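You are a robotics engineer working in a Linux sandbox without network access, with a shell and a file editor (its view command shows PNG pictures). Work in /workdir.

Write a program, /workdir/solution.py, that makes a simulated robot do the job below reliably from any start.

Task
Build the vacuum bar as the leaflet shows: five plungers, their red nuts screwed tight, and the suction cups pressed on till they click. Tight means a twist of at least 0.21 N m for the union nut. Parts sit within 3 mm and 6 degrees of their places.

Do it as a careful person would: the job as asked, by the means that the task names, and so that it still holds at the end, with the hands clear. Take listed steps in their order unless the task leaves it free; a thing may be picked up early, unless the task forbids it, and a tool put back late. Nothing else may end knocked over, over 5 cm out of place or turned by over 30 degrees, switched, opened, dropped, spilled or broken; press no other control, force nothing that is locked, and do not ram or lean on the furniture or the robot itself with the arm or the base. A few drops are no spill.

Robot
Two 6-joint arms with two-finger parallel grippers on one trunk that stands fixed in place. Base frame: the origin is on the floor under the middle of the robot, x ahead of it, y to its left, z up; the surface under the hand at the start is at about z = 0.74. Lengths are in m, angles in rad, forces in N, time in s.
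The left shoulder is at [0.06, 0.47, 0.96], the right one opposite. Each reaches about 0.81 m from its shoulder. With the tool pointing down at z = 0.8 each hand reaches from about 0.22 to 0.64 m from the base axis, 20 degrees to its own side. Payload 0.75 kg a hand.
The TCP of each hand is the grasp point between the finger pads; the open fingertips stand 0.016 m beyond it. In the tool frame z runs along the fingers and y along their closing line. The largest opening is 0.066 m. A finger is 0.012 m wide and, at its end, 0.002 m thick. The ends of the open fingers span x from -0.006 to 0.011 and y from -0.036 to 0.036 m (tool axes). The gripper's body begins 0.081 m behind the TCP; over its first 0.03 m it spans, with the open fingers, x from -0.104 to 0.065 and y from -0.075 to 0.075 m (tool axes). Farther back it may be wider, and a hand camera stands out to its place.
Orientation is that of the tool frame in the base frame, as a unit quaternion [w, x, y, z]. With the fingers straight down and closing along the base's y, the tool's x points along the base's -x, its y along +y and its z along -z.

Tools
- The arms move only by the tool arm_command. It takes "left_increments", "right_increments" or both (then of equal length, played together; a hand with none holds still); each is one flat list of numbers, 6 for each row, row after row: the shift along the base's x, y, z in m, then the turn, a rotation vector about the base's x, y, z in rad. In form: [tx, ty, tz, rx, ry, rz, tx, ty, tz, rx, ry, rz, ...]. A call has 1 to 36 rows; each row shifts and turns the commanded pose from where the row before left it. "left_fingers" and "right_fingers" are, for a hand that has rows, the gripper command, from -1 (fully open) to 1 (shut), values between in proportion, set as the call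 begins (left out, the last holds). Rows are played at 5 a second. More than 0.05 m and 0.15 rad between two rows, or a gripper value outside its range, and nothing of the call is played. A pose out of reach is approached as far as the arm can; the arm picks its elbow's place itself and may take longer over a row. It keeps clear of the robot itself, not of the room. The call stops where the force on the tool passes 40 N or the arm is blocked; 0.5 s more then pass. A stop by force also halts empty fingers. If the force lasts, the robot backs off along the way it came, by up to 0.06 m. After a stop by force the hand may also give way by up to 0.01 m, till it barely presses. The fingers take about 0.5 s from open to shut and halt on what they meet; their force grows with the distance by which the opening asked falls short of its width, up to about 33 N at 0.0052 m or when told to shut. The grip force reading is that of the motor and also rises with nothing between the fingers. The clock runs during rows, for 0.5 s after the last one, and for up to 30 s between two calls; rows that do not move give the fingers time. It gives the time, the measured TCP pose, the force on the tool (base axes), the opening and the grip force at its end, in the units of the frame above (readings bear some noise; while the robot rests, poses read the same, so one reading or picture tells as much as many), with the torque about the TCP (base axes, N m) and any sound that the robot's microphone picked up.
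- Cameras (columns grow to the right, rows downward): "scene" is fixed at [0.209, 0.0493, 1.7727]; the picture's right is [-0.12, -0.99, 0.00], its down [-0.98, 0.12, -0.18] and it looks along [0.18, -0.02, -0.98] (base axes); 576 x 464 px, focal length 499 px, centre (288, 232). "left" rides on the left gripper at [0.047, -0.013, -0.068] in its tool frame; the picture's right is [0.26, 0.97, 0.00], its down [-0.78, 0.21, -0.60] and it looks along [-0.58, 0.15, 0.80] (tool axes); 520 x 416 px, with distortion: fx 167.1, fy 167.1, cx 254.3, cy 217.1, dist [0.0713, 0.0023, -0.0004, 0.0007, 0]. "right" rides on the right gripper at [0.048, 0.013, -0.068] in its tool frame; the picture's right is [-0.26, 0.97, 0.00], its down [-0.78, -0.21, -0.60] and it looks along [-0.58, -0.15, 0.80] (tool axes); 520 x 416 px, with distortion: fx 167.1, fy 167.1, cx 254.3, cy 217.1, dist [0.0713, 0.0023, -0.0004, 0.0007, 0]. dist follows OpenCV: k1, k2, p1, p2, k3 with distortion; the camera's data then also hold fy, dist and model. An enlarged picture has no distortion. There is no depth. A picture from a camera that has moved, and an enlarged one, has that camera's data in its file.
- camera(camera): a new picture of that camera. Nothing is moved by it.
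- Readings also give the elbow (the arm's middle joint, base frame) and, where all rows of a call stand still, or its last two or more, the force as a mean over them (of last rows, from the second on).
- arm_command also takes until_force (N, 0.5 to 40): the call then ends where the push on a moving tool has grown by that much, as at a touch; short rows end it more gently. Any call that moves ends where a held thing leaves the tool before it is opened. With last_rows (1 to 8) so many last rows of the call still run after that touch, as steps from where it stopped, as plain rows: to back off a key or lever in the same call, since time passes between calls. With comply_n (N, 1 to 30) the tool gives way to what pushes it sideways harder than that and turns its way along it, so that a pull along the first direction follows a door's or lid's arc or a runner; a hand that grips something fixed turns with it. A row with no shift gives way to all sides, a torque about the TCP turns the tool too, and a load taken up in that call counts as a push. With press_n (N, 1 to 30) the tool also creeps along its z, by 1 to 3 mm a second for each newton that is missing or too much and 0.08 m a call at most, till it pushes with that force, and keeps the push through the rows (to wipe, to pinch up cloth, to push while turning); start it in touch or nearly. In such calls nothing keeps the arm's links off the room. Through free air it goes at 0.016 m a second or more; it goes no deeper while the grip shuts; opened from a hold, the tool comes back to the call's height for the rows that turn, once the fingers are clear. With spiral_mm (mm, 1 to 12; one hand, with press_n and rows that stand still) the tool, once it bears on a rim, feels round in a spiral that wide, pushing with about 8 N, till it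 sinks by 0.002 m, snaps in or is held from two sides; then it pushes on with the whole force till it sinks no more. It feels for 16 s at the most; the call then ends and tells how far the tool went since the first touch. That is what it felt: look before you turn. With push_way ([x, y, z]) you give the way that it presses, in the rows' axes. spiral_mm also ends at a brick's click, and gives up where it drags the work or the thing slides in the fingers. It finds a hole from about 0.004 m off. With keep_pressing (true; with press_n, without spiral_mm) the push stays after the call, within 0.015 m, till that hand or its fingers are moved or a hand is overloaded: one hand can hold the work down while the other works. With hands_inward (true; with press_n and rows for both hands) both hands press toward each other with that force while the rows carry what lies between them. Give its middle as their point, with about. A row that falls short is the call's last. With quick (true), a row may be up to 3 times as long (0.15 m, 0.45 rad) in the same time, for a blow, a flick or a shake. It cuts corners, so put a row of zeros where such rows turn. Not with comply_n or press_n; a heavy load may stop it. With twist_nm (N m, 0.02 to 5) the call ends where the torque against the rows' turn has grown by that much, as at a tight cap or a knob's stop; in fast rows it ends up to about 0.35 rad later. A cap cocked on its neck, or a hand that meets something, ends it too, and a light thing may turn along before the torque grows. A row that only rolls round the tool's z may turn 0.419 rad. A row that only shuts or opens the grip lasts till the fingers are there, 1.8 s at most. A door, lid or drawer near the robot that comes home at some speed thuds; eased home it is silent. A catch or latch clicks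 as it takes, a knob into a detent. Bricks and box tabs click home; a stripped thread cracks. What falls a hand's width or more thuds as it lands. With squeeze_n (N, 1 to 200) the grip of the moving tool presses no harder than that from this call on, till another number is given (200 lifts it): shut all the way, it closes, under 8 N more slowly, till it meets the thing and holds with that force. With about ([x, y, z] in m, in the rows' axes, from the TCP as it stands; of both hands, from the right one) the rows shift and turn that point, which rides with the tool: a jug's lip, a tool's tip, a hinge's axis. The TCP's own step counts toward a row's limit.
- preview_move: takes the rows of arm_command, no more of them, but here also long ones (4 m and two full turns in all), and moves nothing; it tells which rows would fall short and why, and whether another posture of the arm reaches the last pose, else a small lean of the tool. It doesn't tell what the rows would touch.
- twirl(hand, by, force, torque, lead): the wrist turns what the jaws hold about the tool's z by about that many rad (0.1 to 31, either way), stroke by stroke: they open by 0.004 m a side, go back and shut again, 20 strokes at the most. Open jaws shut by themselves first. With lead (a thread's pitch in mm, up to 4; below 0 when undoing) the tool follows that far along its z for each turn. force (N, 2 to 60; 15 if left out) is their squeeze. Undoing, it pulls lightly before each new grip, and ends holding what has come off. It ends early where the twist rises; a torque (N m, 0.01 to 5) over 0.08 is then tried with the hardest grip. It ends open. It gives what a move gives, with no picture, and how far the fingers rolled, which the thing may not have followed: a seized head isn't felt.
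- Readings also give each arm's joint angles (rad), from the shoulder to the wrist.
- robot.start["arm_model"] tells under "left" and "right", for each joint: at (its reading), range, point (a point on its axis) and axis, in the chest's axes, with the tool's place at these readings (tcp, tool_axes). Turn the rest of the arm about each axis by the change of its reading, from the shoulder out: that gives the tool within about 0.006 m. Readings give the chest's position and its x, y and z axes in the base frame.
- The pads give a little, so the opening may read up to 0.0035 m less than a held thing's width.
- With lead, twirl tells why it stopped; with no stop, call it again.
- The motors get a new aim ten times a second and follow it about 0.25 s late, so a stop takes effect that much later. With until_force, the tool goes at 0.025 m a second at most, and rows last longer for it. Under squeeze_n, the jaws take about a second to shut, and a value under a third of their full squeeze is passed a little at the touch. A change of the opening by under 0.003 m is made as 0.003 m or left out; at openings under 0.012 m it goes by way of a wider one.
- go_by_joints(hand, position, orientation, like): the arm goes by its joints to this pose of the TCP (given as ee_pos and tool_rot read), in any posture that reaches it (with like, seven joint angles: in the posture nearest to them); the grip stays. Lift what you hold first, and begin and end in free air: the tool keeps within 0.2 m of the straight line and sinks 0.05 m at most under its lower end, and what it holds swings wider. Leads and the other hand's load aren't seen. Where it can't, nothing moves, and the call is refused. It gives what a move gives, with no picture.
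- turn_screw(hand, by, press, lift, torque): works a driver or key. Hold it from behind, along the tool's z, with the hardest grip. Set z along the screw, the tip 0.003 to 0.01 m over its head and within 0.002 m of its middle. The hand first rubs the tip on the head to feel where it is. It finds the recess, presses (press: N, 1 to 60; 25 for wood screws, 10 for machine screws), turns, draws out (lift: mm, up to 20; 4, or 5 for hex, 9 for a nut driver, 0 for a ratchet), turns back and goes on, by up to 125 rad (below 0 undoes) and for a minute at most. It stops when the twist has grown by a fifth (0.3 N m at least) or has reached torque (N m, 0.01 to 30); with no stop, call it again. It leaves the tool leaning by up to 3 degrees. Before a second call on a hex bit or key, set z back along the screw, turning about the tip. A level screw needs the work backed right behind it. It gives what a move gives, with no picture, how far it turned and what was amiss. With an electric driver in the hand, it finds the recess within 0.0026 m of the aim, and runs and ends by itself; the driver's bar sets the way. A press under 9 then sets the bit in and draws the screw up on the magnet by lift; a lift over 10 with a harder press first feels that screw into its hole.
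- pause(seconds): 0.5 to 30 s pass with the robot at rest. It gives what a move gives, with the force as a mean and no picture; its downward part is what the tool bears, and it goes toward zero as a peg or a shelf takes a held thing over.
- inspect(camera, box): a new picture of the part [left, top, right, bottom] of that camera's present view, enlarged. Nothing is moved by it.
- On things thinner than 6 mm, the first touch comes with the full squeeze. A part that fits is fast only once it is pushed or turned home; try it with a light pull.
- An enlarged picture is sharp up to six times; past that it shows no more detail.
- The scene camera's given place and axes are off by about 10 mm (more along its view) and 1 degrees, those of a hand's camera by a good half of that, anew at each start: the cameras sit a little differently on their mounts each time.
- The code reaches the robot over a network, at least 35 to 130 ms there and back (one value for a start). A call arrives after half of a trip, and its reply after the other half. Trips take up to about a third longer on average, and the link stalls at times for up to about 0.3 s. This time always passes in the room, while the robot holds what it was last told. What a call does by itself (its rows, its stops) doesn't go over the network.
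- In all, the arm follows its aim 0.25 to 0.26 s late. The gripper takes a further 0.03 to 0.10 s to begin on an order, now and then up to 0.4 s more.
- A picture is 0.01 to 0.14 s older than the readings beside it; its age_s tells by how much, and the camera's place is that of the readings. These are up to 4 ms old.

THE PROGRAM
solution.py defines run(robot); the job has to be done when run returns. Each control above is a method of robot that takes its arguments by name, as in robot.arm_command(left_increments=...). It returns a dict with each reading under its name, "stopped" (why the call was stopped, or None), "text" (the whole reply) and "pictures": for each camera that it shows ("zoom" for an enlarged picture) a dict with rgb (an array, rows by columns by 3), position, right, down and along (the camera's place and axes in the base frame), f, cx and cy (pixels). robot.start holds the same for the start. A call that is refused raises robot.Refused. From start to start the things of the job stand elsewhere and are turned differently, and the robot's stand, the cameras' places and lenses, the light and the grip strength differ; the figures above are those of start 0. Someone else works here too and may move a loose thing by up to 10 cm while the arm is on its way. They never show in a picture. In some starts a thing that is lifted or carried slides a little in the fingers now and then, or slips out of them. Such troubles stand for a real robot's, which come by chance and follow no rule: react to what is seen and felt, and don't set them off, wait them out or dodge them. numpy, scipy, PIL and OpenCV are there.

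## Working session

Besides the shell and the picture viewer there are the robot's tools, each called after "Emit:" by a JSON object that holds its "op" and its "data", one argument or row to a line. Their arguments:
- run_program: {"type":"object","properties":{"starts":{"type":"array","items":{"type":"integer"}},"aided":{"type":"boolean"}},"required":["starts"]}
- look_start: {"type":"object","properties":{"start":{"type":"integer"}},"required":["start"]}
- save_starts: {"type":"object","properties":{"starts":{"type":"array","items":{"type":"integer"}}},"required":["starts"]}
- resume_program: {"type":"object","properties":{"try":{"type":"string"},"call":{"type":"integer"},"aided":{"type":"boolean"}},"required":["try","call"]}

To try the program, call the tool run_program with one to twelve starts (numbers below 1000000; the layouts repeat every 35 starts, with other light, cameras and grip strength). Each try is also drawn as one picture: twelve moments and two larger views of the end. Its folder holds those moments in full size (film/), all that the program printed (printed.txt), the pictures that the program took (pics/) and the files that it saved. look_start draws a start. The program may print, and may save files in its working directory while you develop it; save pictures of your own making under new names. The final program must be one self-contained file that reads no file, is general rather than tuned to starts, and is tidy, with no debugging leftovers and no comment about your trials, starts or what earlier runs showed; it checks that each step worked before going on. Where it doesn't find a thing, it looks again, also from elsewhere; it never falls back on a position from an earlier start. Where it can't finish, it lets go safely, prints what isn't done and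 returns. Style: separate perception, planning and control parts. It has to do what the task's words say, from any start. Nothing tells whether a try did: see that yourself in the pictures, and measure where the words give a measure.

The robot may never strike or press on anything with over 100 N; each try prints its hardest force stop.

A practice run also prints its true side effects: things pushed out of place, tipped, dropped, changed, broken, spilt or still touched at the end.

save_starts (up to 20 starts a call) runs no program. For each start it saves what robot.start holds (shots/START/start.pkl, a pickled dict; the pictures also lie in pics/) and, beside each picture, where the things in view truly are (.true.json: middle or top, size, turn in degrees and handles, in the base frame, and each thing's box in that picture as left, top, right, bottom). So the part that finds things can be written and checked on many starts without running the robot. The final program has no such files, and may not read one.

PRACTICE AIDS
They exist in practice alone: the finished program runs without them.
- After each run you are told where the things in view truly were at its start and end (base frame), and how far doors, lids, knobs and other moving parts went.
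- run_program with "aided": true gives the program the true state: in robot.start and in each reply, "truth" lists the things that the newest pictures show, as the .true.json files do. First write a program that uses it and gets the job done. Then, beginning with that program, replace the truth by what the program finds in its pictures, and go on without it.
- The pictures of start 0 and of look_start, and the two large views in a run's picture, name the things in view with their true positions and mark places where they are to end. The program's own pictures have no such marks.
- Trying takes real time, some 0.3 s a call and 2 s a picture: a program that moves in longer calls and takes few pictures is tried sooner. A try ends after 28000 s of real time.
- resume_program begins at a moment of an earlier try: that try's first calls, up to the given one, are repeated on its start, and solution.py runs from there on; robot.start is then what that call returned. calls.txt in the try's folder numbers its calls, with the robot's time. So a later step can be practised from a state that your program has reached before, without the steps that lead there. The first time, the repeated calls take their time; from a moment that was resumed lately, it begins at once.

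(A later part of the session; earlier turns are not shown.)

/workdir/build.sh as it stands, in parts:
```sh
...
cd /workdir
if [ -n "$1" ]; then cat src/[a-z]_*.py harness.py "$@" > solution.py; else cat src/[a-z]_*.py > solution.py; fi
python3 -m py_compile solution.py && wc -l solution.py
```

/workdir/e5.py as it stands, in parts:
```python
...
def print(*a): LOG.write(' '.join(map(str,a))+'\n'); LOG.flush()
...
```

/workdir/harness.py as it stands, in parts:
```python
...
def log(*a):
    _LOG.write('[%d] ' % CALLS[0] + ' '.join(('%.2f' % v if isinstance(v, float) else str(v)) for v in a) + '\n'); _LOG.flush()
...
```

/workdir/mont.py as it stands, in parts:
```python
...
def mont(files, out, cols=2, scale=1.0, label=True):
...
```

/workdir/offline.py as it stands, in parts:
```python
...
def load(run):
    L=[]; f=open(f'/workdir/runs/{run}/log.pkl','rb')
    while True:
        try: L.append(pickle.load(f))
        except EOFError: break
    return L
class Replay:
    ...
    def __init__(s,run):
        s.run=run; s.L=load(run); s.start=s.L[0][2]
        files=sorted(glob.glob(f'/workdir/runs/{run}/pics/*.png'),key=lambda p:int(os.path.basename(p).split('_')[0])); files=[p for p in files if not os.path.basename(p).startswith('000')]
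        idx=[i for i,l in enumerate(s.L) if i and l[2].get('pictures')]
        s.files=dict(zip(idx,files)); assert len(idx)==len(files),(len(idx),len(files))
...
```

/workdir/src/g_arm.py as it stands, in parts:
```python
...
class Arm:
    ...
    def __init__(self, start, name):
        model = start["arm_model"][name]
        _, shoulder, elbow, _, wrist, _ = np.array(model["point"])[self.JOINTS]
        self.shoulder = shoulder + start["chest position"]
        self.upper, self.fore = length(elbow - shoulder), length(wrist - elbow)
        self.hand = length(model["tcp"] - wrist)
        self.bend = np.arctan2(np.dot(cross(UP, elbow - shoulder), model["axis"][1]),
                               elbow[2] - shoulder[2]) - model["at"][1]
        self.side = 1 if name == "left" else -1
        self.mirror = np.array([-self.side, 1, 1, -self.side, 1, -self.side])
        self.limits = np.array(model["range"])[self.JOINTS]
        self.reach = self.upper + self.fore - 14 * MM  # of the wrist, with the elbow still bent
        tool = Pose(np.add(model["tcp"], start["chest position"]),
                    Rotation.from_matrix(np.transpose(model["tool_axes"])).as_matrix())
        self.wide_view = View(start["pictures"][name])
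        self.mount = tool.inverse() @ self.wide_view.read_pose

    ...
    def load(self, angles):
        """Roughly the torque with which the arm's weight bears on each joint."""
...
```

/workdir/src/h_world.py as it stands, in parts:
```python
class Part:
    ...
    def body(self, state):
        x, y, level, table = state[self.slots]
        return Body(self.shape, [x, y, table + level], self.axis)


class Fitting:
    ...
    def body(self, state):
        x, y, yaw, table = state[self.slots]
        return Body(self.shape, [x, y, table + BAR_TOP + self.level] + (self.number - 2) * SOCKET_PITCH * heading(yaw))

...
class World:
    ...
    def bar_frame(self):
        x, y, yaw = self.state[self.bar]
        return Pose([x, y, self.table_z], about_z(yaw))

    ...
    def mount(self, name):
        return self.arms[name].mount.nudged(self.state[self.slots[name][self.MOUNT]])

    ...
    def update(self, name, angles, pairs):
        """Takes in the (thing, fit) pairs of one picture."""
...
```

```bash
cd /workdir && sed -n 1,140p runs/016_start4/out.txt | cut -c1-200
```

```text
[0] r.park()
[1]   . r t5 n22 p [302.5 -520.2 1054.9] az 90 F [4.1 -0.9 3.1] T -0.03 gap 65.9   lag [1.6 0.0 -3.5]  
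[2] . l t7 n8 p [397.1 95.7 1035.1] az 90 F [0.4 -0.8 2.7] T 0.03 gap 65.9   lag [1.6 0.0 -3.5]  
[3] . l t9 n3 p [397.0 95.9 1034.5] az 90 F [1.2 -2.2 3.2] T 0.03 gap 20.3   lag [1.6 0.0 -3.5]  
[6] . l t10 n3 p [397.0 95.9 1034.5] az 90 F [-1.5 2.2 -0.5] T 0.05 gap 65.9   lag [1.6 0.0 -3.5]  
[8] l.calibrate() -> True [-1.4 -4.7 18.1]
[9] l.adopt(<<run_path>.Fit object at 0x7f2adbc39910>) -> None Body(nut,[628.5 15.3 740.0],[0.0 0.0 57.3]) 0.81
[9] l.adopt(<<run_path>.Fit object at 0x7f2acb550160>) -> None Body(nut,[599.2 -121.8 740.0],[0.0 0.0 57.3]) 0.82
[9] l.adopt(<<run_path>.Fit object at 0x7f2acbaffb50>) -> None Body(cup,[603.4 -173.4 740.0],[0.0 0.0 57.3]) 0.69
[9] l.adopt(<<run_path>.Fit object at 0x7f2acbaff350>) -> None Body(cup,[548.3 -254.8 740.1],[0.0 0.0 57.3]) 0.63
[11] l.adopt(<<run_path>.Fit object at 0x7f2acb5625d0>) -> None Body(plunger,[621.7 95.0 740.1],[0.0 0.0 57.3]) 0.55
[11] l.scan() -> None nnccp bar [491.6 -30.6 88.1] off [0.1 0.3 0.2 -0.6 -0.5 -0.6] tz 740.1
[12] . l t14 n8 p [325.3 118.1 982.1] az 60 F [4.7 -7.6 0.5] T -0.04 gap 65.9   lag [1.6 0.0 -3.5]  
[13] l.adopt(<<run_path>.Fit object at 0x7f2acb533ad0>) -> None Body(nut,[369.1 -130.5 740.0],[0.0 0.0 57.3]) 0.78
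[13] l.adopt(<<run_path>.Fit object at 0x7f2acb5339d0>) -> None Body(nut,[388.9 119.6 740.0],[0.0 0.0 57.3]) 0.76
[13] l.adopt(<<run_path>.Fit object at 0x7f2acb533bd0>) -> None Body(cup,[305.6 -250.8 740.0],[0.0 0.0 57.3]) 0.63
[13] l.adopt(<<run_path>.Fit object at 0x7f2acb533c50>) -> None Body(cup,[302.2 -190.1 740.0],[0.0 0.0 57.3]) 0.67
[14] l.adopt(<<run_path>.Fit object at 0x7f2acb533850>) -> None Body(nut,[335.0 325.0 740.0],[0.0 0.0 57.3]) 0.50
[18] l.adopt(<<run_path>.Fit object at 0x7f2ac9334150>) -> None Body(plunger,[306.3 102.4 740.0],[0.0 0.0 57.3]) 0.49
[18] l.scan() -> None nnccpnnccnp bar [488.4 -27.5 89.0] off [0.0 0.2 -0.0 -0.9 0.5 -1.2] tz 740.0
[19] . l t19 n10 p [513.1 197.0 974.9] az 55 F [-7.1 3.0 -0.9] T -0.07 gap 65.9   lag [1.6 0.0 -3.5]  
[24] l.scan() -> None nnccpnnccnp bar [481.5 -27.8 89.5] off [0.2 0.2 -0.3 -2.2 1.4 -1.0] tz 739.7
[25] . l t23 n12 p [550.4 420.9 968.1] az 30 F [-9.0 -1.5 -1.7] T -0.05 gap 65.9   lag [1.6 0.0 -3.5]  
[27] l.adopt(<<run_path>.Fit object at 0x7f2acb533650>) -> None Body(plunger,[399.5 -7.8 739.6],[0.0 0.0 57.3]) 0.66
[29] l.scan() -> None nnccpnnccnpp bar [481.5 -27.8 89.5] off [0.2 0.2 -0.3 -2.3 1.3 -1.1] tz 739.6
[30] . l t29 n21 p [345.8 323.9 988.2] az 120 F [6.7 -3.5 0.6] T 0.02 gap 65.9   lag [1.6 0.0 -3.5]  
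[33] l.scan() -> None nnccpnnccnpp bar [482.1 -25.3 89.7] off [0.5 -0.0 -0.2 -2.3 1.3 -0.9] tz 739.8
[33] l.park()
[34]   . l t34 n16 p [305.2 521.5 1054.8] az 90 F [4.4 1.6 2.3] T -0.01 gap 65.9   lag [1.6 0.0 -3.5]  
[35] . r t39 n21 p [395.7 -96.0 1030.2] az 91 F [-4.2 -7.6 -2.5] T 0.02 gap 65.9   lag [1.6 0.0 -3.5]  
[36] . r t40 n3 p [397.2 -94.8 1031.6] az 91 F [-0.9 -2.3 -0.4] T -0.01 gap 20.3   lag [1.6 0.0 -3.5]  
[39] . r t42 n3 p [397.5 -95.5 1031.1] az 91 F [0.2 1.1 2.0] T -0.01 gap 65.9   lag [1.6 0.0 -3.5]  
[41] r.calibrate() -> True [5.7 -4.2 -3.7]
[42] r.adopt(<<run_path>.Fit object at 0x7f2acb533bd0>) -> None Body(cup,[461.3 -322.4 739.8],[0.0 0.0 57.3]) 0.77
[42] r.scan() -> None nnccpnnccnppc bar [484.5 -23.2 90.0] off [-0.4 -0.0 0.1 0.9 1.4 1.1] tz 739.8
[43] . r t45 n8 p [325.3 -117.3 981.9] az 120 F [4.6 7.3 1.1] T -0.00 gap 65.9   lag [1.6 0.0 -3.5]  
[45] r.adopt(<<run_path>.Fit object at 0x7f2ac9348150>) -> None Body(plunger,[346.6 -76.5 739.8],[0.0 0.0 57.3]) 0.63
[46] r.adopt(<<run_path>.Fit object at 0x7f2ac9348350>) -> None Body(plunger,[313.6 31.2 739.8],[0.0 0.0 57.3]) 0.62
[46] r.scan() -> None nnccpnnccnppcpp bar [483.6 -23.9 89.9] off [-0.3 -0.2 0.4 0.7 1.4 1.4] tz 739.8
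[47] . r t48 n10 p [513.3 -196.4 971.0] az 125 F [-6.8 -3.8 -1.0] T 0.02 gap 65.9   lag [1.6 0.0 -3.5]  
[48] r.scan() -> None nnccpnnccnppcpp bar [483.9 -23.5 89.9] off [-0.5 -0.1 0.5 0.9 1.3 1.1] tz 739.4
[49] . r t51 n12 p [551.1 -423.0 968.5] az 150 F [-8.0 0.2 -2.6] T 0.01 gap 65.9   lag [1.6 0.0 -3.5]  
[50] r.scan() -> None nnccpnnccnppcpp bar [483.7 -23.0 89.9] off [-0.4 -0.0 0.5 1.0 1.0 1.1] tz 739.6
[51] . r t56 n21 p [346.3 -324.4 987.3] az 61 F [5.8 2.9 0.9] T -0.03 gap 65.9   lag [1.6 0.0 -3.5]  
[52] r.scan() -> None nnccpnnccnppcpp bar [483.8 -22.3 89.9] off [-0.4 -0.2 0.3 1.0 1.0 1.2] tz 739.6
[52] CHECKPOINT t 56 [0, 0, 0, 0, 0]
[52]  .search(.) -> True 
[52]  .search(.) -> True 
[52]  .early_move() -> None 
[52]  .next_move(plunger,((Fit(socket,0,0.0)),(Fit(socket,1,0.0)),(Fit(socket,2,0.0)),(Fit(socket,3,0.0)),(Fit(socket,4,0.0)))) -> (left,0.1745,Part(plunger),Fit(plunger,3,1.8)) 
[52] r.park()
[53]   . r t64 n16 p [304.7 -521.9 1053.4] az 90 F [3.7 -1.1 0.6] T -0.02 gap 65.9   lag [1.6 0.0 -3.5]  
[53] l.pick(Part(plunger),0.1745)
[54]   . l t68 n21 p [399.7 -6.1 906.8] az 25 F [-4.9 6.7 0.4] T 0.02 gap 28.1   lag [1.6 0.0 -3.5]  
[55]   l.scan() -> None nnccpnnccnppcpp bar [483.6 -23.2 89.9] off [0.8 -0.2 -0.1 -2.3 1.2 -0.9] tz 739.5
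[56]   sight Part(plunger) True 0.63/1.00 rel [1.8 1.9 -166.8] chg [-0.5 -1.4 0.0]
[57]   . l t71 n6 p [402.8 -2.8 796.9] az 25 F [2.4 -1.8 2.0] T -0.01 gap 28.1   lag [1.6 0.0 -3.5]  
[58]   sight Part(plunger) True 0.69/1.00 rel [-1.1 -1.4 -57.2] chg [0.0 -0.2 0.2]
[59]   . l t72 n3 p [398.2 -5.1 781.6] az 25 F [-0.3 0.3 2.3] T 0.01 gap 28.1   lag [1.8 -1.2 -2.3]  
[60]   . l t73 n1 p [404.4 -2.7 791.4] az 25 F [8.0 -10.6 -4.1] T -0.00 gap 28.1   lag [2.6 1.3 -1.7]  
[61]   . l t74 n2 p [401.1 -1.7 782.0] az 25 F [-3.1 5.1 2.4] T 0.02 gap 28.1   lag [2.6 1.3 -1.7]  
[62]   . l t75 n1 p [401.4 -3.5 790.7] az 25 F [8.5 -12.0 -2.7] T 0.01 gap 28.1   lag [4.1 0.6 -1.3]  
[63]   . l t76 n2 p [399.8 -2.9 778.7] az 25 F [-7.0 9.7 0.8] T -0.01 gap 28.1   lag [4.1 0.6 -1.3]  
[64]   . l t77 n3 p [400.7 -4.1 779.7] az 25 F [-7.7 10.6 1.5] T 0.01 gap 10.5   lag [5.5 1.1 1.3]  {'squeeze_n': 200}
[65]   . l t80 n10 p [405.5 -9.0 936.3] az 25 F [-4.7 6.6 -4.1] T 0.01 gap 10.5   lag [5.5 1.1 1.3]  
[66]   l.sight_held() -> True pinch [-2.3 0.2 -2.0] axis [10.3 0.6] 0.64/0.83
[66] l.fit(Fit(plunger,3,1.8))
[67]   . l t82 n8 p [488.4 47.8 881.7] az 45 F [3.1 -2.1 3.2] T 0.00 gap 10.5   lag [5.5 1.1 1.3]  
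[68]   l.sight_held(.,(Fit(socket,3,0.0))) -> True pinch [-2.3 0.2 -1.9] axis [10.3 0.6] 0.62/0.83
[68]   sight Fit(socket,3,0.0) True 0.74/1.00 rel [-4.4 -1.4 -93.9] chg [0.0 -0.3 0.3]
[68]   l.line_up(Fit(socket,3,0.0),.,0.018)
[69]     . l t84 n4 p [479.8 44.0 861.3] az 45 F [0.5 -0.7 3.0] T -0.02 gap 10.5   lag [2.7 -1.8 1.0]  
[70]     l.sight_held(.,(Fit(socket,3,0.0))) -> True pinch [-2.3 0.2 -1.9] axis [10.4 0.5] 0.69/0.83
[70]     sight Fit(socket,3,0.0) True 0.68/0.87 rel [4.0 2.6 -74.3] chg [-0.3 0.1 -0.5]
[71]     . l t85 n2 p [485.1 50.8 847.7] az 45 F [3.7 -3.6 1.8] T -0.02 gap 10.5   lag [2.1 1.4 -0.8]  
[72]     l.sight_held(.,(Fit(socket,3,0.0))) -> True pinch [-2.3 0.2 -1.9] axis [10.3 0.5] 0.69/0.83
[72]     sight Fit(socket,3,0.0) True 0.67/0.78 rel [-1.1 -4.0 -60.6] chg [-0.0 0.3 -0.4]
[72]   line_up -> False 
[72]   l.line_up(Fit(socket,3,0.0),.,0.018)
[73]     . l t86 n2 p [481.7 45.9 858.5] az 45 F [10.5 -10.9 -2.4] T 0.02 gap 10.5   lag [2.2 -1.3 0.7]  
[74]     l.sight_held(.,(Fit(socket,3,0.0))) -> True pinch [-2.4 0.2 -1.9] axis [10.4 0.5] 0.67/0.83
[74]     sight Fit(socket,3,0.0) True 0.65/0.86 rel [2.5 0.8 -70.8] chg [0.3 0.2 0.1]
[75]     . l t87 n2 p [481.6 45.9 852.7] az 45 F [1.7 -1.2 2.7] T 0.03 gap 10.5   lag [2.2 -1.3 0.7]  
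[76]     l.sight_held(.,(Fit(socket,3,0.0))) -> True pinch [-2.3 0.2 -1.9] axis [10.4 0.5] 0.69/0.83
[76]     sight Fit(socket,3,0.0) True 0.62/0.83 rel [2.2 0.7 -65.2] chg [-0.1 0.0 -0.1]
[76]   line_up -> False 
[76]   l.line_up(Fit(socket,3,0.0),.,0.018)
[77]     . l t88 n1 p [482.7 48.7 853.6] az 45 F [6.1 -5.7 -3.6] T -0.01 gap 10.5   lag [1.6 0.0 -1.0]  
[78]     l.sight_held(.,(Fit(socket,3,0.0))) -> True pinch [-2.4 0.2 -1.8] axis [10.4 0.5] 0.68/0.83
[78]     sight Fit(socket,3,0.0) True 0.62/0.83 rel [1.4 -1.7 -66.3] chg [0.2 0.4 -0.2]
[79]     . l t89 n1 p [482.6 48.8 850.8] az 45 F [1.4 -1.2 3.7] T 0.04 gap 10.5   lag [1.6 0.0 -1.0]  
[80]     l.sight_held(.,(Fit(socket,3,0.0))) -> True pinch [-2.3 0.2 -1.9] axis [10.4 0.4] 0.69/0.83
[80]     sight Fit(socket,3,0.0) True 0.64/0.80 rel [1.5 -2.1 -63.0] chg [0.2 0.1 0.2]
[80]   line_up -> True 
[80]   l.lower_plunger(Fit(plunger,3,1.8),.,0.018)
[81]     . l t91 n7 p [482.4 47.8 838.2] az 45 F [-2.9 4.0 2.2] T 0.05 gap 10.5   lag [2.0 -0.4 -1.2]  
[82]     . l t92 n3 p [482.0 48.1 829.3] az 45 F [3.7 -2.0 3.2] T -0.02 gap 10.5   lag [2.0 -0.4 -1.2]  
[82]   lower_plunger -> True 
[82]   l.release()
[83]     . l t93 n1 p [482.3 47.9 829.3] az 45 F [-3.4 4.7 1.0] T -0.01 gap 10.5   lag [2.0 -0.4 -1.2]  
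[84]     . l t95 n3 p [481.5 47.0 829.3] az 45 F [0.9 -1.8 2.7] T 0.04 gap 28.5   lag [2.0 -0.4 -1.2]  {'squeeze_n': 200}
[84]   l.check_seat(Fit(plunger,3,1.8))
[85]     sight Fit(socket,3,0.0) True 0.56/0.70 rel [2.8 -0.6 -41.7] chg [0.4 -0.2 0.1]
[85]     l.seat_of(Fit(plunger,3,1.8),0.00175,0.00975) -> (0.001557,1.587e-08) 0.68/0.91
[85]   check_seat -> (0.001557,1.587e-08) 
[86]   . l t97 n6 p [481.4 44.7 888.7] az 44 F [0.8 -0.7 -4.4] T -0.04 gap 28.5   lag [2.0 -0.4 -1.2]  
[86] CHECKPOINT t 97 [0, 0, 0, 1, 0]
[86]  .search(.) -> True 
[86]  .search(.) -> True 
[86]  .next_move(plunger,((Fit(socket,0,0.0)),(Fit(socket,1,0.0)),(Fit(socket,2,0.0)),(Fit(socket,4,0.0)))) -> (left,0.4363,Part(plunger),Fit(plunger,2,1.8)) 
[86] r.park()
[86] l.pick(Part(plunger),0.4363)
[87]   . l t100 n6 p [609.2 108.0 909.0] az 55 F [-4.2 2.9 1.3] T 0.01 gap 28.5   lag [2.0 -0.4 -1.2]  
[88]   l.scan() -> None nnccpnnccnpcpp bar [484.1 -23.8 89.8] off [0.8 -0.1 0.1 -2.3 1.3 -0.8] tz 739.4
[89]   sight Part(plunger) True 0.55/1.00 rel [-3.9 -0.6 -170.6] chg [0.4 0.4 0.1]
[90]   . l t102 n6 p [603.1 104.6 797.5] az 55 F [2.3 -1.3 3.4] T 0.01 gap 28.5   lag [2.0 -0.4 -1.2]  
[91]   sight Part(plunger) True 0.63/1.00 rel [0.9 1.2 -58.7] chg [-0.5 -0.1 -0.7]
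[92]   . l t104 n3 p [604.3 108.5 779.1] az 55 F [-4.2 2.8 1.8] T 0.01 gap 28.5   lag [2.1 0.7 -0.9]  
[93]   . l t104 n1 p [602.7 104.9 788.1] az 55 F [14.5 -9.6 -3.1] T 0.06 gap 28.5   lag [3.1 -0.8 1.4]  
[94]   . l t105 n1 p [601.7 107.6 780.9] az 55 F [-7.2 5.1 2.1] T -0.06 gap 28.5   lag [3.1 -0.8 1.4]  
[95]   . l t106 n1 p [603.4 106.5 787.5] az 55 F [10.1 -6.7 -3.4] T 0.02 gap 28.5   lag [5.4 -0.8 2.6]  
[96]   . l t107 n1 p [603.3 105.7 780.1] az 55 F [-12.6 9.6 1.8] T 0.03 gap 28.5   lag [5.4 -0.8 2.6]  
[97]   . l t108 n3 p [603.7 105.9 779.6] az 55 F [-6.4 4.2 1.6] T -0.03 gap 10.5   lag [5.9 -0.4 4.2]  {'squeeze_n': 200}
[98]   . l t111 n10 p [606.9 99.8 935.3] az 55 F [-7.9 5.4 -4.4] T 0.02 gap 10.5   lag [5.9 -0.4 4.2]  
[99]   l.sight_held() -> True pinch [-1.7 0.2 -1.6] axis [24.7 0.7] 0.67/0.87
[99] l.fit(Fit(plunger,2,1.8))
[100]   . l t113 n9 p [483.3 -25.3 873.2] az 40 F [9.7 -11.9 0.4] T 0.03 gap 10.5   lag [5.9 -0.4 4.2]  
[101]   l.sight_held(.,(Fit(socket,2,0.0))) -> True pinch [-1.8 0.2 -1.4] axis [25.0 0.6] 0.65/0.87
[101]   sight Fit(socket,2,0.0) True 0.73/1.00 rel [0.4 1.1 -85.6] chg [-0.4 -0.4 0.1]
[101]   l.line_up(Fit(socket,2,0.0),.,0.018)
[102]     . l t115 n3 p [484.4 -20.9 850.1] az 40 F [11.6 -14.8 -2.5] T 0.00 gap 10.5   lag [4.7 0.4 9.9]  
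[103]     l.sight_held(.,(Fit(socket,2,0.0))) -> True pinch [-1.8 0.3 -1.4] axis [25.0 0.7] 0.66/0.87
[103]     sight Fit(socket,2,0.0) True 0.63/0.83 rel [-0.2 -2.4 -63.0] chg [0.3 0.7 -0.4]
[104]     . l t116 n1 p [482.8 -23.1 847.8] az 40 F [10.8 -12.7 -1.8] T 0.07 gap 10.5   lag [5.2 -1.1 16.2]  
[105]     l.sight_held(.,(Fit(socket,2,0.0))) -> True pinch [-1.8 0.3 -1.4] axis [25.1 0.6] 0.69/0.87
[105]     sight Fit(socket,2,0.0) True 0.62/0.83 rel [1.6 -0.6 -60.0] chg [0.4 0.1 0.3]
[105]   line_up -> True 
[105]   l.lower_plunger(Fit(plunger,2,1.8),.,0.018)
[106]     . l t118 n5 p [483.1 -23.4 843.9] az 40 F [3.1 -4.1 0.7] T 0.01 gap 10.5   lag [5.2 -1.1 16.2]  
[106]   lower_plunger -> False 
```

```bash
cd /workdir && grep -n "False" runs/016_start4/out.txt | grep -v "line_up\|lower_" | cut -c1-170; echo; grep -n "False" runs/016_start9/out.txt | grep -v "line_up\|lower_" | head -12 | cut -c1-170; echo;  grep -n "False" runs/016_start3/out.txt | grep -v "line_up\|lower_" | head -12 | cut -c1-170; cat mont.py
```

```text
469:[302]     sight Fit(plunger,3,1.8) False 0.20/0.53 rel [1.6 -1.9 -14.4] chg [0.0 0.0 0.0]
595:[377]   sight Part(nut) False 0.01/1.00 rel [-1.2 1.8 -27.0] chg [0.0 0.0 0.0]
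621:[390]   sight Fit(plunger,4,1.8) False 0.41/0.49 rel [1.7 -2.2 -93.3] chg [0.0 0.0 0.0]
625:[393]   sight Fit(plunger,4,1.8) False 0.31/0.65 rel [0.0 -0.3 -97.3] chg [0.0 0.0 0.0]
663:[417]   sight Fit(plunger,4,1.8) False 0.40/0.71 rel [-2.0 1.7 -94.9] chg [0.0 0.0 0.0]
1104:[691]     sight Fit(plunger,2,1.8) False 0.84/0.10 rel [2.1 2.2 -59.9] chg [0.0 0.0 0.0]
1127:[705]   r.sight_held(.,(Fit(plunger,3,1.8))) -> False pinch [-0.9 0.7 0.9] axis [29.5 -0.4] 0.39/0.73
1135:[709]     sight Fit(plunger,3,1.8) False 0.43/0.51 rel [-0.2 1.0 -78.4] chg [0.0 0.0 0.0]
1165:[726]   r.sight_held() -> False pinch [-1.9 0.3 0.2] axis [-5.0 0.3] 0.41/0.69
1168:[728]   r.sight_held(.,(Fit(plunger,1,1.8))) -> False pinch [-1.9 0.3 0.2] axis [-5.0 0.3] 0.42/0.74
1176:[732]     sight Fit(plunger,1,1.8) False 0.43/0.33 rel [-0.7 -3.6 -78.3] chg [0.0 0.0 0.0]
1206:[749]   r.sight_held() -> False pinch [-1.3 -0.7 -0.4] axis [0.1 0.2] 0.38/0.73
1209:[751]   r.sight_held(.,(Fit(plunger,1,1.8))) -> False pinch [-1.3 -0.7 -0.4] axis [0.1 0.2] 0.37/0.72
1214:[753]     sight Fit(plunger,1,1.8) False 0.28/0.47 rel [-0.9 -0.3 -84.5] chg [0.0 0.0 0.0]
1244:[770]   r.sight_held() -> False pinch [-1.1 0.6 -5.0] axis [-0.4 0.1] 0.36/0.67
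1247:[772]   r.sight_held(.,(Fit(plunger,1,1.8))) -> False pinch [-1.1 0.6 -5.0] axis [-0.4 0.1] 0.39/0.66
1293:[799]   l.sight_held() -> False pinch [-0.9 -1.0 -0.2] axis [19.9 0.0] 0.42/0.71
1296:[801]   l.sight_held(.,(Fit(plunger,3,1.8))) -> False pinch [-0.9 -1.0 -0.2] axis [19.9 0.0] 0.39/0.69
1320:[814]     sight Fit(plunger,3,1.8) False 0.52/0.05 rel [3.1 -1.5 -60.5] chg [0.0 0.0 0.0]
1338:[824]   l.sight_held() -> False pinch [-0.4 1.3 0.2] axis [5.1 -0.2] 0.37/0.73
1341:[826]   l.sight_held(.,(Fit(plunger,4,1.8))) -> False pinch [-0.4 1.3 0.2] axis [5.1 -0.2] 0.37/0.71
1363:[837]     sight Fit(plunger,4,1.8) False 0.39/0.24 rel [0.4 -1.5 -62.5] chg [0.0 0.0 0.0]
1382:[848]   r.sight_held() -> False pinch [-0.1 -2.0 -0.7] axis [5.1 0.3] 0.39/0.73
1385:[850]   r.sight_held(.,(Fit(plunger,0,1.8))) -> False pinch [-0.1 -2.0 -0.7] axis [5.1 0.3] 0.36/0.73
1408:[862]     sight Fit(plunger,0,1.8) False 0.40/0.25 rel [0.0 0.2 -64.0] chg [0.0 0.0 0.0]

324:[255]     sight Fit(plunger,0,1.8) False 0.36/0.90 rel [-0.7 1.7 -79.9] chg [0.0 0.0 0.0]
362:[276]     sight Fit(plunger,0,1.8) False 0.38/0.89 rel [1.9 -1.9 -78.8] chg [0.0 0.0 0.0]
416:[306]     sight Fit(plunger,0,1.8) False 0.44/0.46 rel [-1.0 0.1 -22.2] chg [0.0 0.0 0.0]
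427:[309]     sight Fit(plunger,0,1.8) False 0.43/0.46 rel [-0.9 -0.3 -33.7] chg [0.0 0.0 0.0]
564:[413]     sight Fit(plunger,0,1.8) False 0.31/0.45 rel [4.0 -5.5 -30.5] chg [0.0 0.0 0.0]
567:[415]     sight Fit(plunger,0,1.8) False 0.09/0.47 rel [1.6 -4.5 -61.0] chg [0.0 0.0 0.0]
582:[419]     sight Fit(plunger,0,1.8) False 0.18/0.46 rel [-0.9 -3.4 -35.9] chg [0.0 0.0 0.0]
585:[421]     sight Fit(plunger,0,1.8) False 0.07/0.47 rel [-0.9 -3.0 -62.1] chg [0.0 0.0 0.0]
600:[425]     sight Fit(plunger,0,1.8) False 0.18/0.45 rel [-0.6 -1.6 -31.8] chg [0.0 0.0 0.0]
603:[427]     sight Fit(plunger,0,1.8) False 0.08/0.47 rel [0.1 -0.4 -57.1] chg [0.0 0.0 0.0]
618:[431]     sight Fit(plunger,0,1.8) False 0.19/0.45 rel [0.3 -0.7 -31.1] chg [0.0 0.0 0.0]
621:[433]     sight Fit(plunger,0,1.8) False 0.09/0.47 rel [1.7 -0.3 -55.2] chg [0.0 0.0 0.0]

151:[145]     sight Fit(socket,0,0.0) False 0.73/0.15 rel [2.6 -0.1 -63.3] chg [0.0 0.0 0.0]
166:[154]   sight Part(plunger) False 0.34/0.54 rel [44.5 -2.7 -144.0] chg [0.0 0.0 0.0]
237:[198]   sight Part(plunger) False 0.42/0.53 rel [-5.5 42.7 -139.7] chg [0.0 0.0 0.0]
725:[521]     sight Fit(plunger,0,1.8) False 0.24/0.48 rel [-4.8 -0.4 -43.9] chg [0.0 0.0 0.0]
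728:[523]     sight Fit(plunger,0,1.8) False 0.17/0.47 rel [-7.5 -0.6 -69.8] chg [0.0 0.0 0.0]
743:[527]     sight Fit(plunger,0,1.8) False 0.21/0.46 rel [-0.3 -4.1 -34.2] chg [0.0 0.0 0.0]
746:[529]     sight Fit(plunger,0,1.8) False 0.15/0.48 rel [1.1 -4.1 -56.7] chg [0.0 0.0 0.0]
761:[533]     sight Fit(plunger,0,1.8) False 0.27/0.45 rel [-3.5 2.2 -32.1] chg [0.0 0.0 0.0]
764:[535]     sight Fit(plunger,0,1.8) False 0.21/0.60 rel [-2.1 3.8 -53.1] chg [0.0 0.0 0.0]
779:[539]     sight Fit(plunger,0,1.8) False 0.27/0.48 rel [1.0 -1.7 -32.3] chg [0.0 0.0 0.0]
801:[548]     sight Fit(plunger,0,1.8) False 0.18/0.64 rel [-3.1 3.1 -50.2] chg [0.0 0.0 0.0]
804:[550]     sight Fit(plunger,0,1.8) False 0.20/0.64 rel [-1.3 3.1 -72.1] chg [0.0 0.0 0.0]
import sys, cv2, numpy as np
def mont(files, out, cols=2, scale=1.0, label=True):
    ims=[cv2.imread(f) if isinstance(f,str) else f for f in files]
    ims=[cv2.resize(i,None,fx=scale,fy=scale,interpolation=cv2.INTER_CUBIC if scale>1 else cv2.INTER_AREA) for i in ims]
    h=max(i.shape[0] for i in ims); w=max(i.shape[1] for i in ims)
    rows=(len(ims)+cols-1)//cols
    M=np.zeros((rows*h,cols*w,3),np.uint8)
    for k,i in enumerate(ims):
        r,c=divmod(k,cols); M[r*h:r*h+i.shape[0],c*w:c*w+i.shape[1]]=i
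        if label and isinstance(files[k],str):
            cv2.putText(M,'/'.join(files[k].split('/')[-3:]).replace('pics/',''),(c*w+3,r*h+12),cv2.FONT_HERSHEY_SIMPLEX,0.4,(0,255,255),1)
    cv2.imwrite(out,M)
if __name__=='__main__':
    mont(sys.argv[4:],sys.argv[1],int(sys.argv[2]),float(sys.argv[3]))
```

```bash
cd /workdir && F=""; for c in 0302 0390 0393 0417 0709 0732 0753 0837; do F="$F $(ls runs/016_start4/fit_${c}_* | tail -1)"; done; F="$F $(ls runs/016_start4/fit_0726_* | head -1) $(ls runs/016_start4/fit_0770_* | head -1) $(ls runs/016_start4/fit_0824_* | head -1)"; for c in 0255 0276 0306; do F="$F $(ls runs/016_start9/fit_${c}_* | head -2 | tail -1)"; done; for c in 0154 0198; do F="$F $(ls runs/016_start3/fit_${c}_* | tail -1)"; done; ./py -c "
import sys; from mont import mont
mont(sys.argv[1:],'tmp/m.png',4,1.0,False)" $F
```

```text
(no output)
```

View /workdir/tmp/m.png

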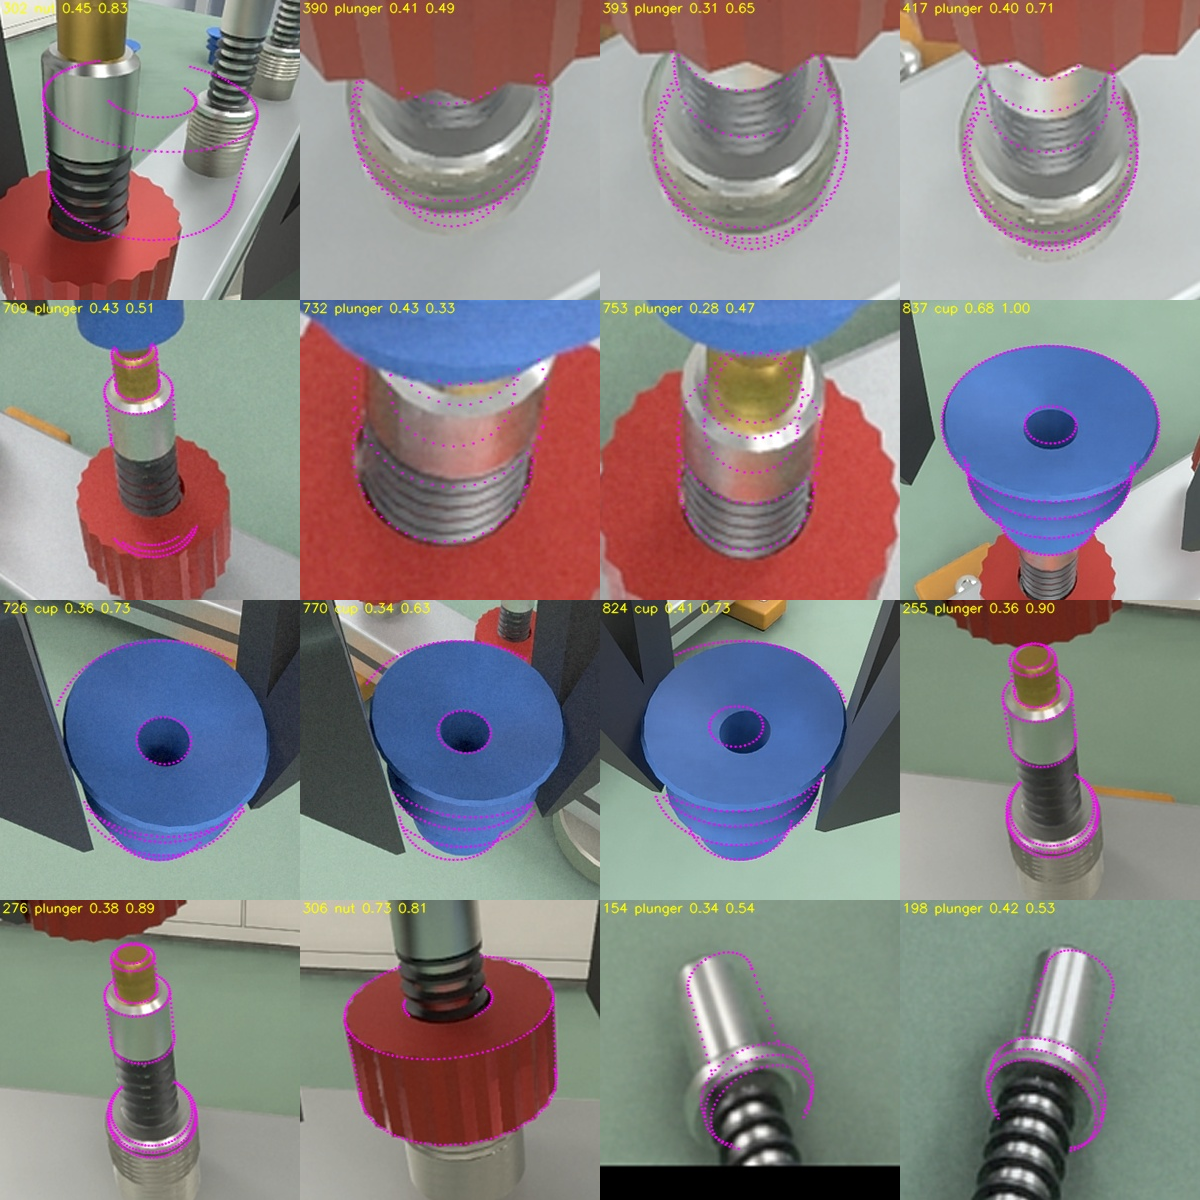

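```bash
cd /workdir && cp -r src tmp/src_v3 && rm -f runs/*/state_*.pkl && cat dev.py && cat > rec.py <<'EOF'
# replays a logged run through a given source dir, recording the inputs of each close sighting
import sys, glob, pickle, os, numpy as np, cv2
run, srcdir, upto = sys.argv[1], sys.argv[2], int(sys.argv[3])
G = {'__name__': 'sol'}
exec(''.join(open(f).read() for f in sorted(glob.glob(srcdir + '/[a-z]_*.py'))), G)
L = []; f = open(f'/workdir/runs/{run}/log.pkl', 'rb')
while True:
    try: L.append(pickle.load(f))
    except EOFError: break
files = sorted([p for p in glob.glob(f'/workdir/runs/{run}/pics/*.png') if not os.path.basename(p).startswith('000')], key=lambda p: int(os.path.basename(p).split('_')[0]))
files = dict(zip([i for i, l in enumerate(L) if i and l[2].get('pictures')], files))
class Stop(Exception): pass
class Fake:
    start = L[0][2]; i = 0
    def __getattr__(s, name):
        def call(**kw):
            Fake.i += 1
            if Fake.i >= min(len(L), upto): raise Stop
            n, k, r = L[Fake.i]
            if n != name or (n == 'inspect' and np.abs(np.subtract(k['box'], kw['box'])).max() > 3): print('DIVERGED', Fake.i, n, name); raise Stop
            if r.get('pictures'):
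                r = dict(r); r['pictures'] = {c: dict(p, rgb=cv2.imread(files[Fake.i])[..., ::-1]) for c, p in r['pictures'].items()}
            return r
        return call
OUT = []
Eye = G['Eye']; B = lambda b: (b.shape.name, b.foot, b.axis); P = lambda p: (p.p, p.R)
def wrap(kind):
    f = getattr(Eye, kind)
    def g(self, *a, **k):
        w, h = self.world, self.hand
        d = dict(kind=kind, cam=P(h.camera), mount=P(w.mount(h.name)), gap=h.gap, held=h.held and B(h.held), bar=P(w.bar_frame()), gains=self.gains, hand=h.name,
                 loose=[B(w.body(p)) for p in w.loose], stacks=[[B(w.body(x)) for x in s] for s in w.stacks])
        if kind != 'sight_held': d['thing'] = B(w.body(a[0])); d['number'] = getattr(a[0], 'number', None)
        r = f(self, *a, **k)
        d.update(call=Fake.i, result=r, file=files[Fake.i], pic={k: v for k, v in list(L[Fake.i][2]['pictures'].values())[0].items()}, held_after=h.held and B(h.held))
        OUT.append(d); return r
    setattr(Eye, kind, g)
for kind in ('sight', 'sight_held', 'seat_of'): wrap(kind)
try: G['run'](Fake())
except Stop: pass
pickle.dump(OUT, open(f'tmp/rec_{run}.pkl', 'wb')); print(run, Fake.i, len(OUT))
EOF
(time ./py rec.py 016_start4 tmp/src_v3 9999) > tmp/r4.txt 2>&1 &
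(./py rec.py 016_start9 tmp/src_v3 440; ./py rec.py 016_start3 tmp/src_v3 540; ./py rec.py 016_start0 tmp/src_v3 260) > tmp/r9.txt 2>&1; wait; cat tmp/r4.txt tmp/r9.txt
```

```text
import glob,pickle,json,time
for f in sorted(glob.glob('/workdir/src/[a-y]_*.py')): exec(compile(open(f).read(),f,'exec'))
np.set_printoptions(precision=2,suppress=True,linewidth=200)
from mont import mont
def draw(view,bodies,hidden=None,crop=True,size=460,gain=0.75):
    px=[Outline(view,b,hidden).pixels for b in bodies]; A=np.vstack(px) if px else np.zeros((0,2))
    if crop and len(A): c=(A.min(0)+A.max(0))/2; r=(A.max(0)-A.min(0)).max()*0.6+6
    else: c=view.size/2; r=view.size.max()/2
    s=size/2/r; M=np.array([[s,0,size/2-s*c[0]],[0,s,size/2-s*c[1]]])
    im=cv2.warpAffine((255*(view.rgb[...,::-1]/255.)**gain).astype(np.uint8),M,(size,size),flags=cv2.INTER_CUBIC)
    for p in A*s+M[:,2]: cv2.circle(im,tuple(np.round(p*16).astype(int)),14,(255,0,255),-1,cv2.LINE_AA,4)
    return im
Going on after: a nut isn't where it was
Going on after: the bar isn't where it was
Going on after: lost sight of a plunger or of the part above it
Going on after: lost sight of a plunger or of the part above it
Going on after: lost sight of a plunger or of the part above it
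016_start4 865 338

real	1m35.557s
user	1m27.567s
sys	0m2.020s
Going on after: lost sight of a plunger or of the part above it
Going on after: lost sight of a plunger or of the part above it
Going on after: a nut isn't seen on its socket
Going on after: a nut isn't seen on its socket
Going on after: a nut isn't seen on its socket
Going on after: a nut isn't seen on its socket
016_start9 440 128
Going on after: lost sight of a socket or of the part above it
Going on after: a plunger isn't where it was
Going on after: a plunger isn't where it was
Going on after: a nut isn't seen on its socket
Going on after: a nut isn't seen on its socket
Going on after: a nut isn't seen on its socket
016_start3 540 150
Going on after: a nut isn't seen on its socket
Going on after: a nut isn't seen on its socket
Going on after: a nut isn't seen on its socket
Going on after: a nut isn't seen on its socket
Going on after: a nut isn't seen on its socket
Going on after: a nut isn't seen on its socket
Going on after: a nut isn't seen on its socket
Going on after: a nut isn't seen on its socket
Going on after: a nut isn't seen on its socket
016_start0 260 112
```

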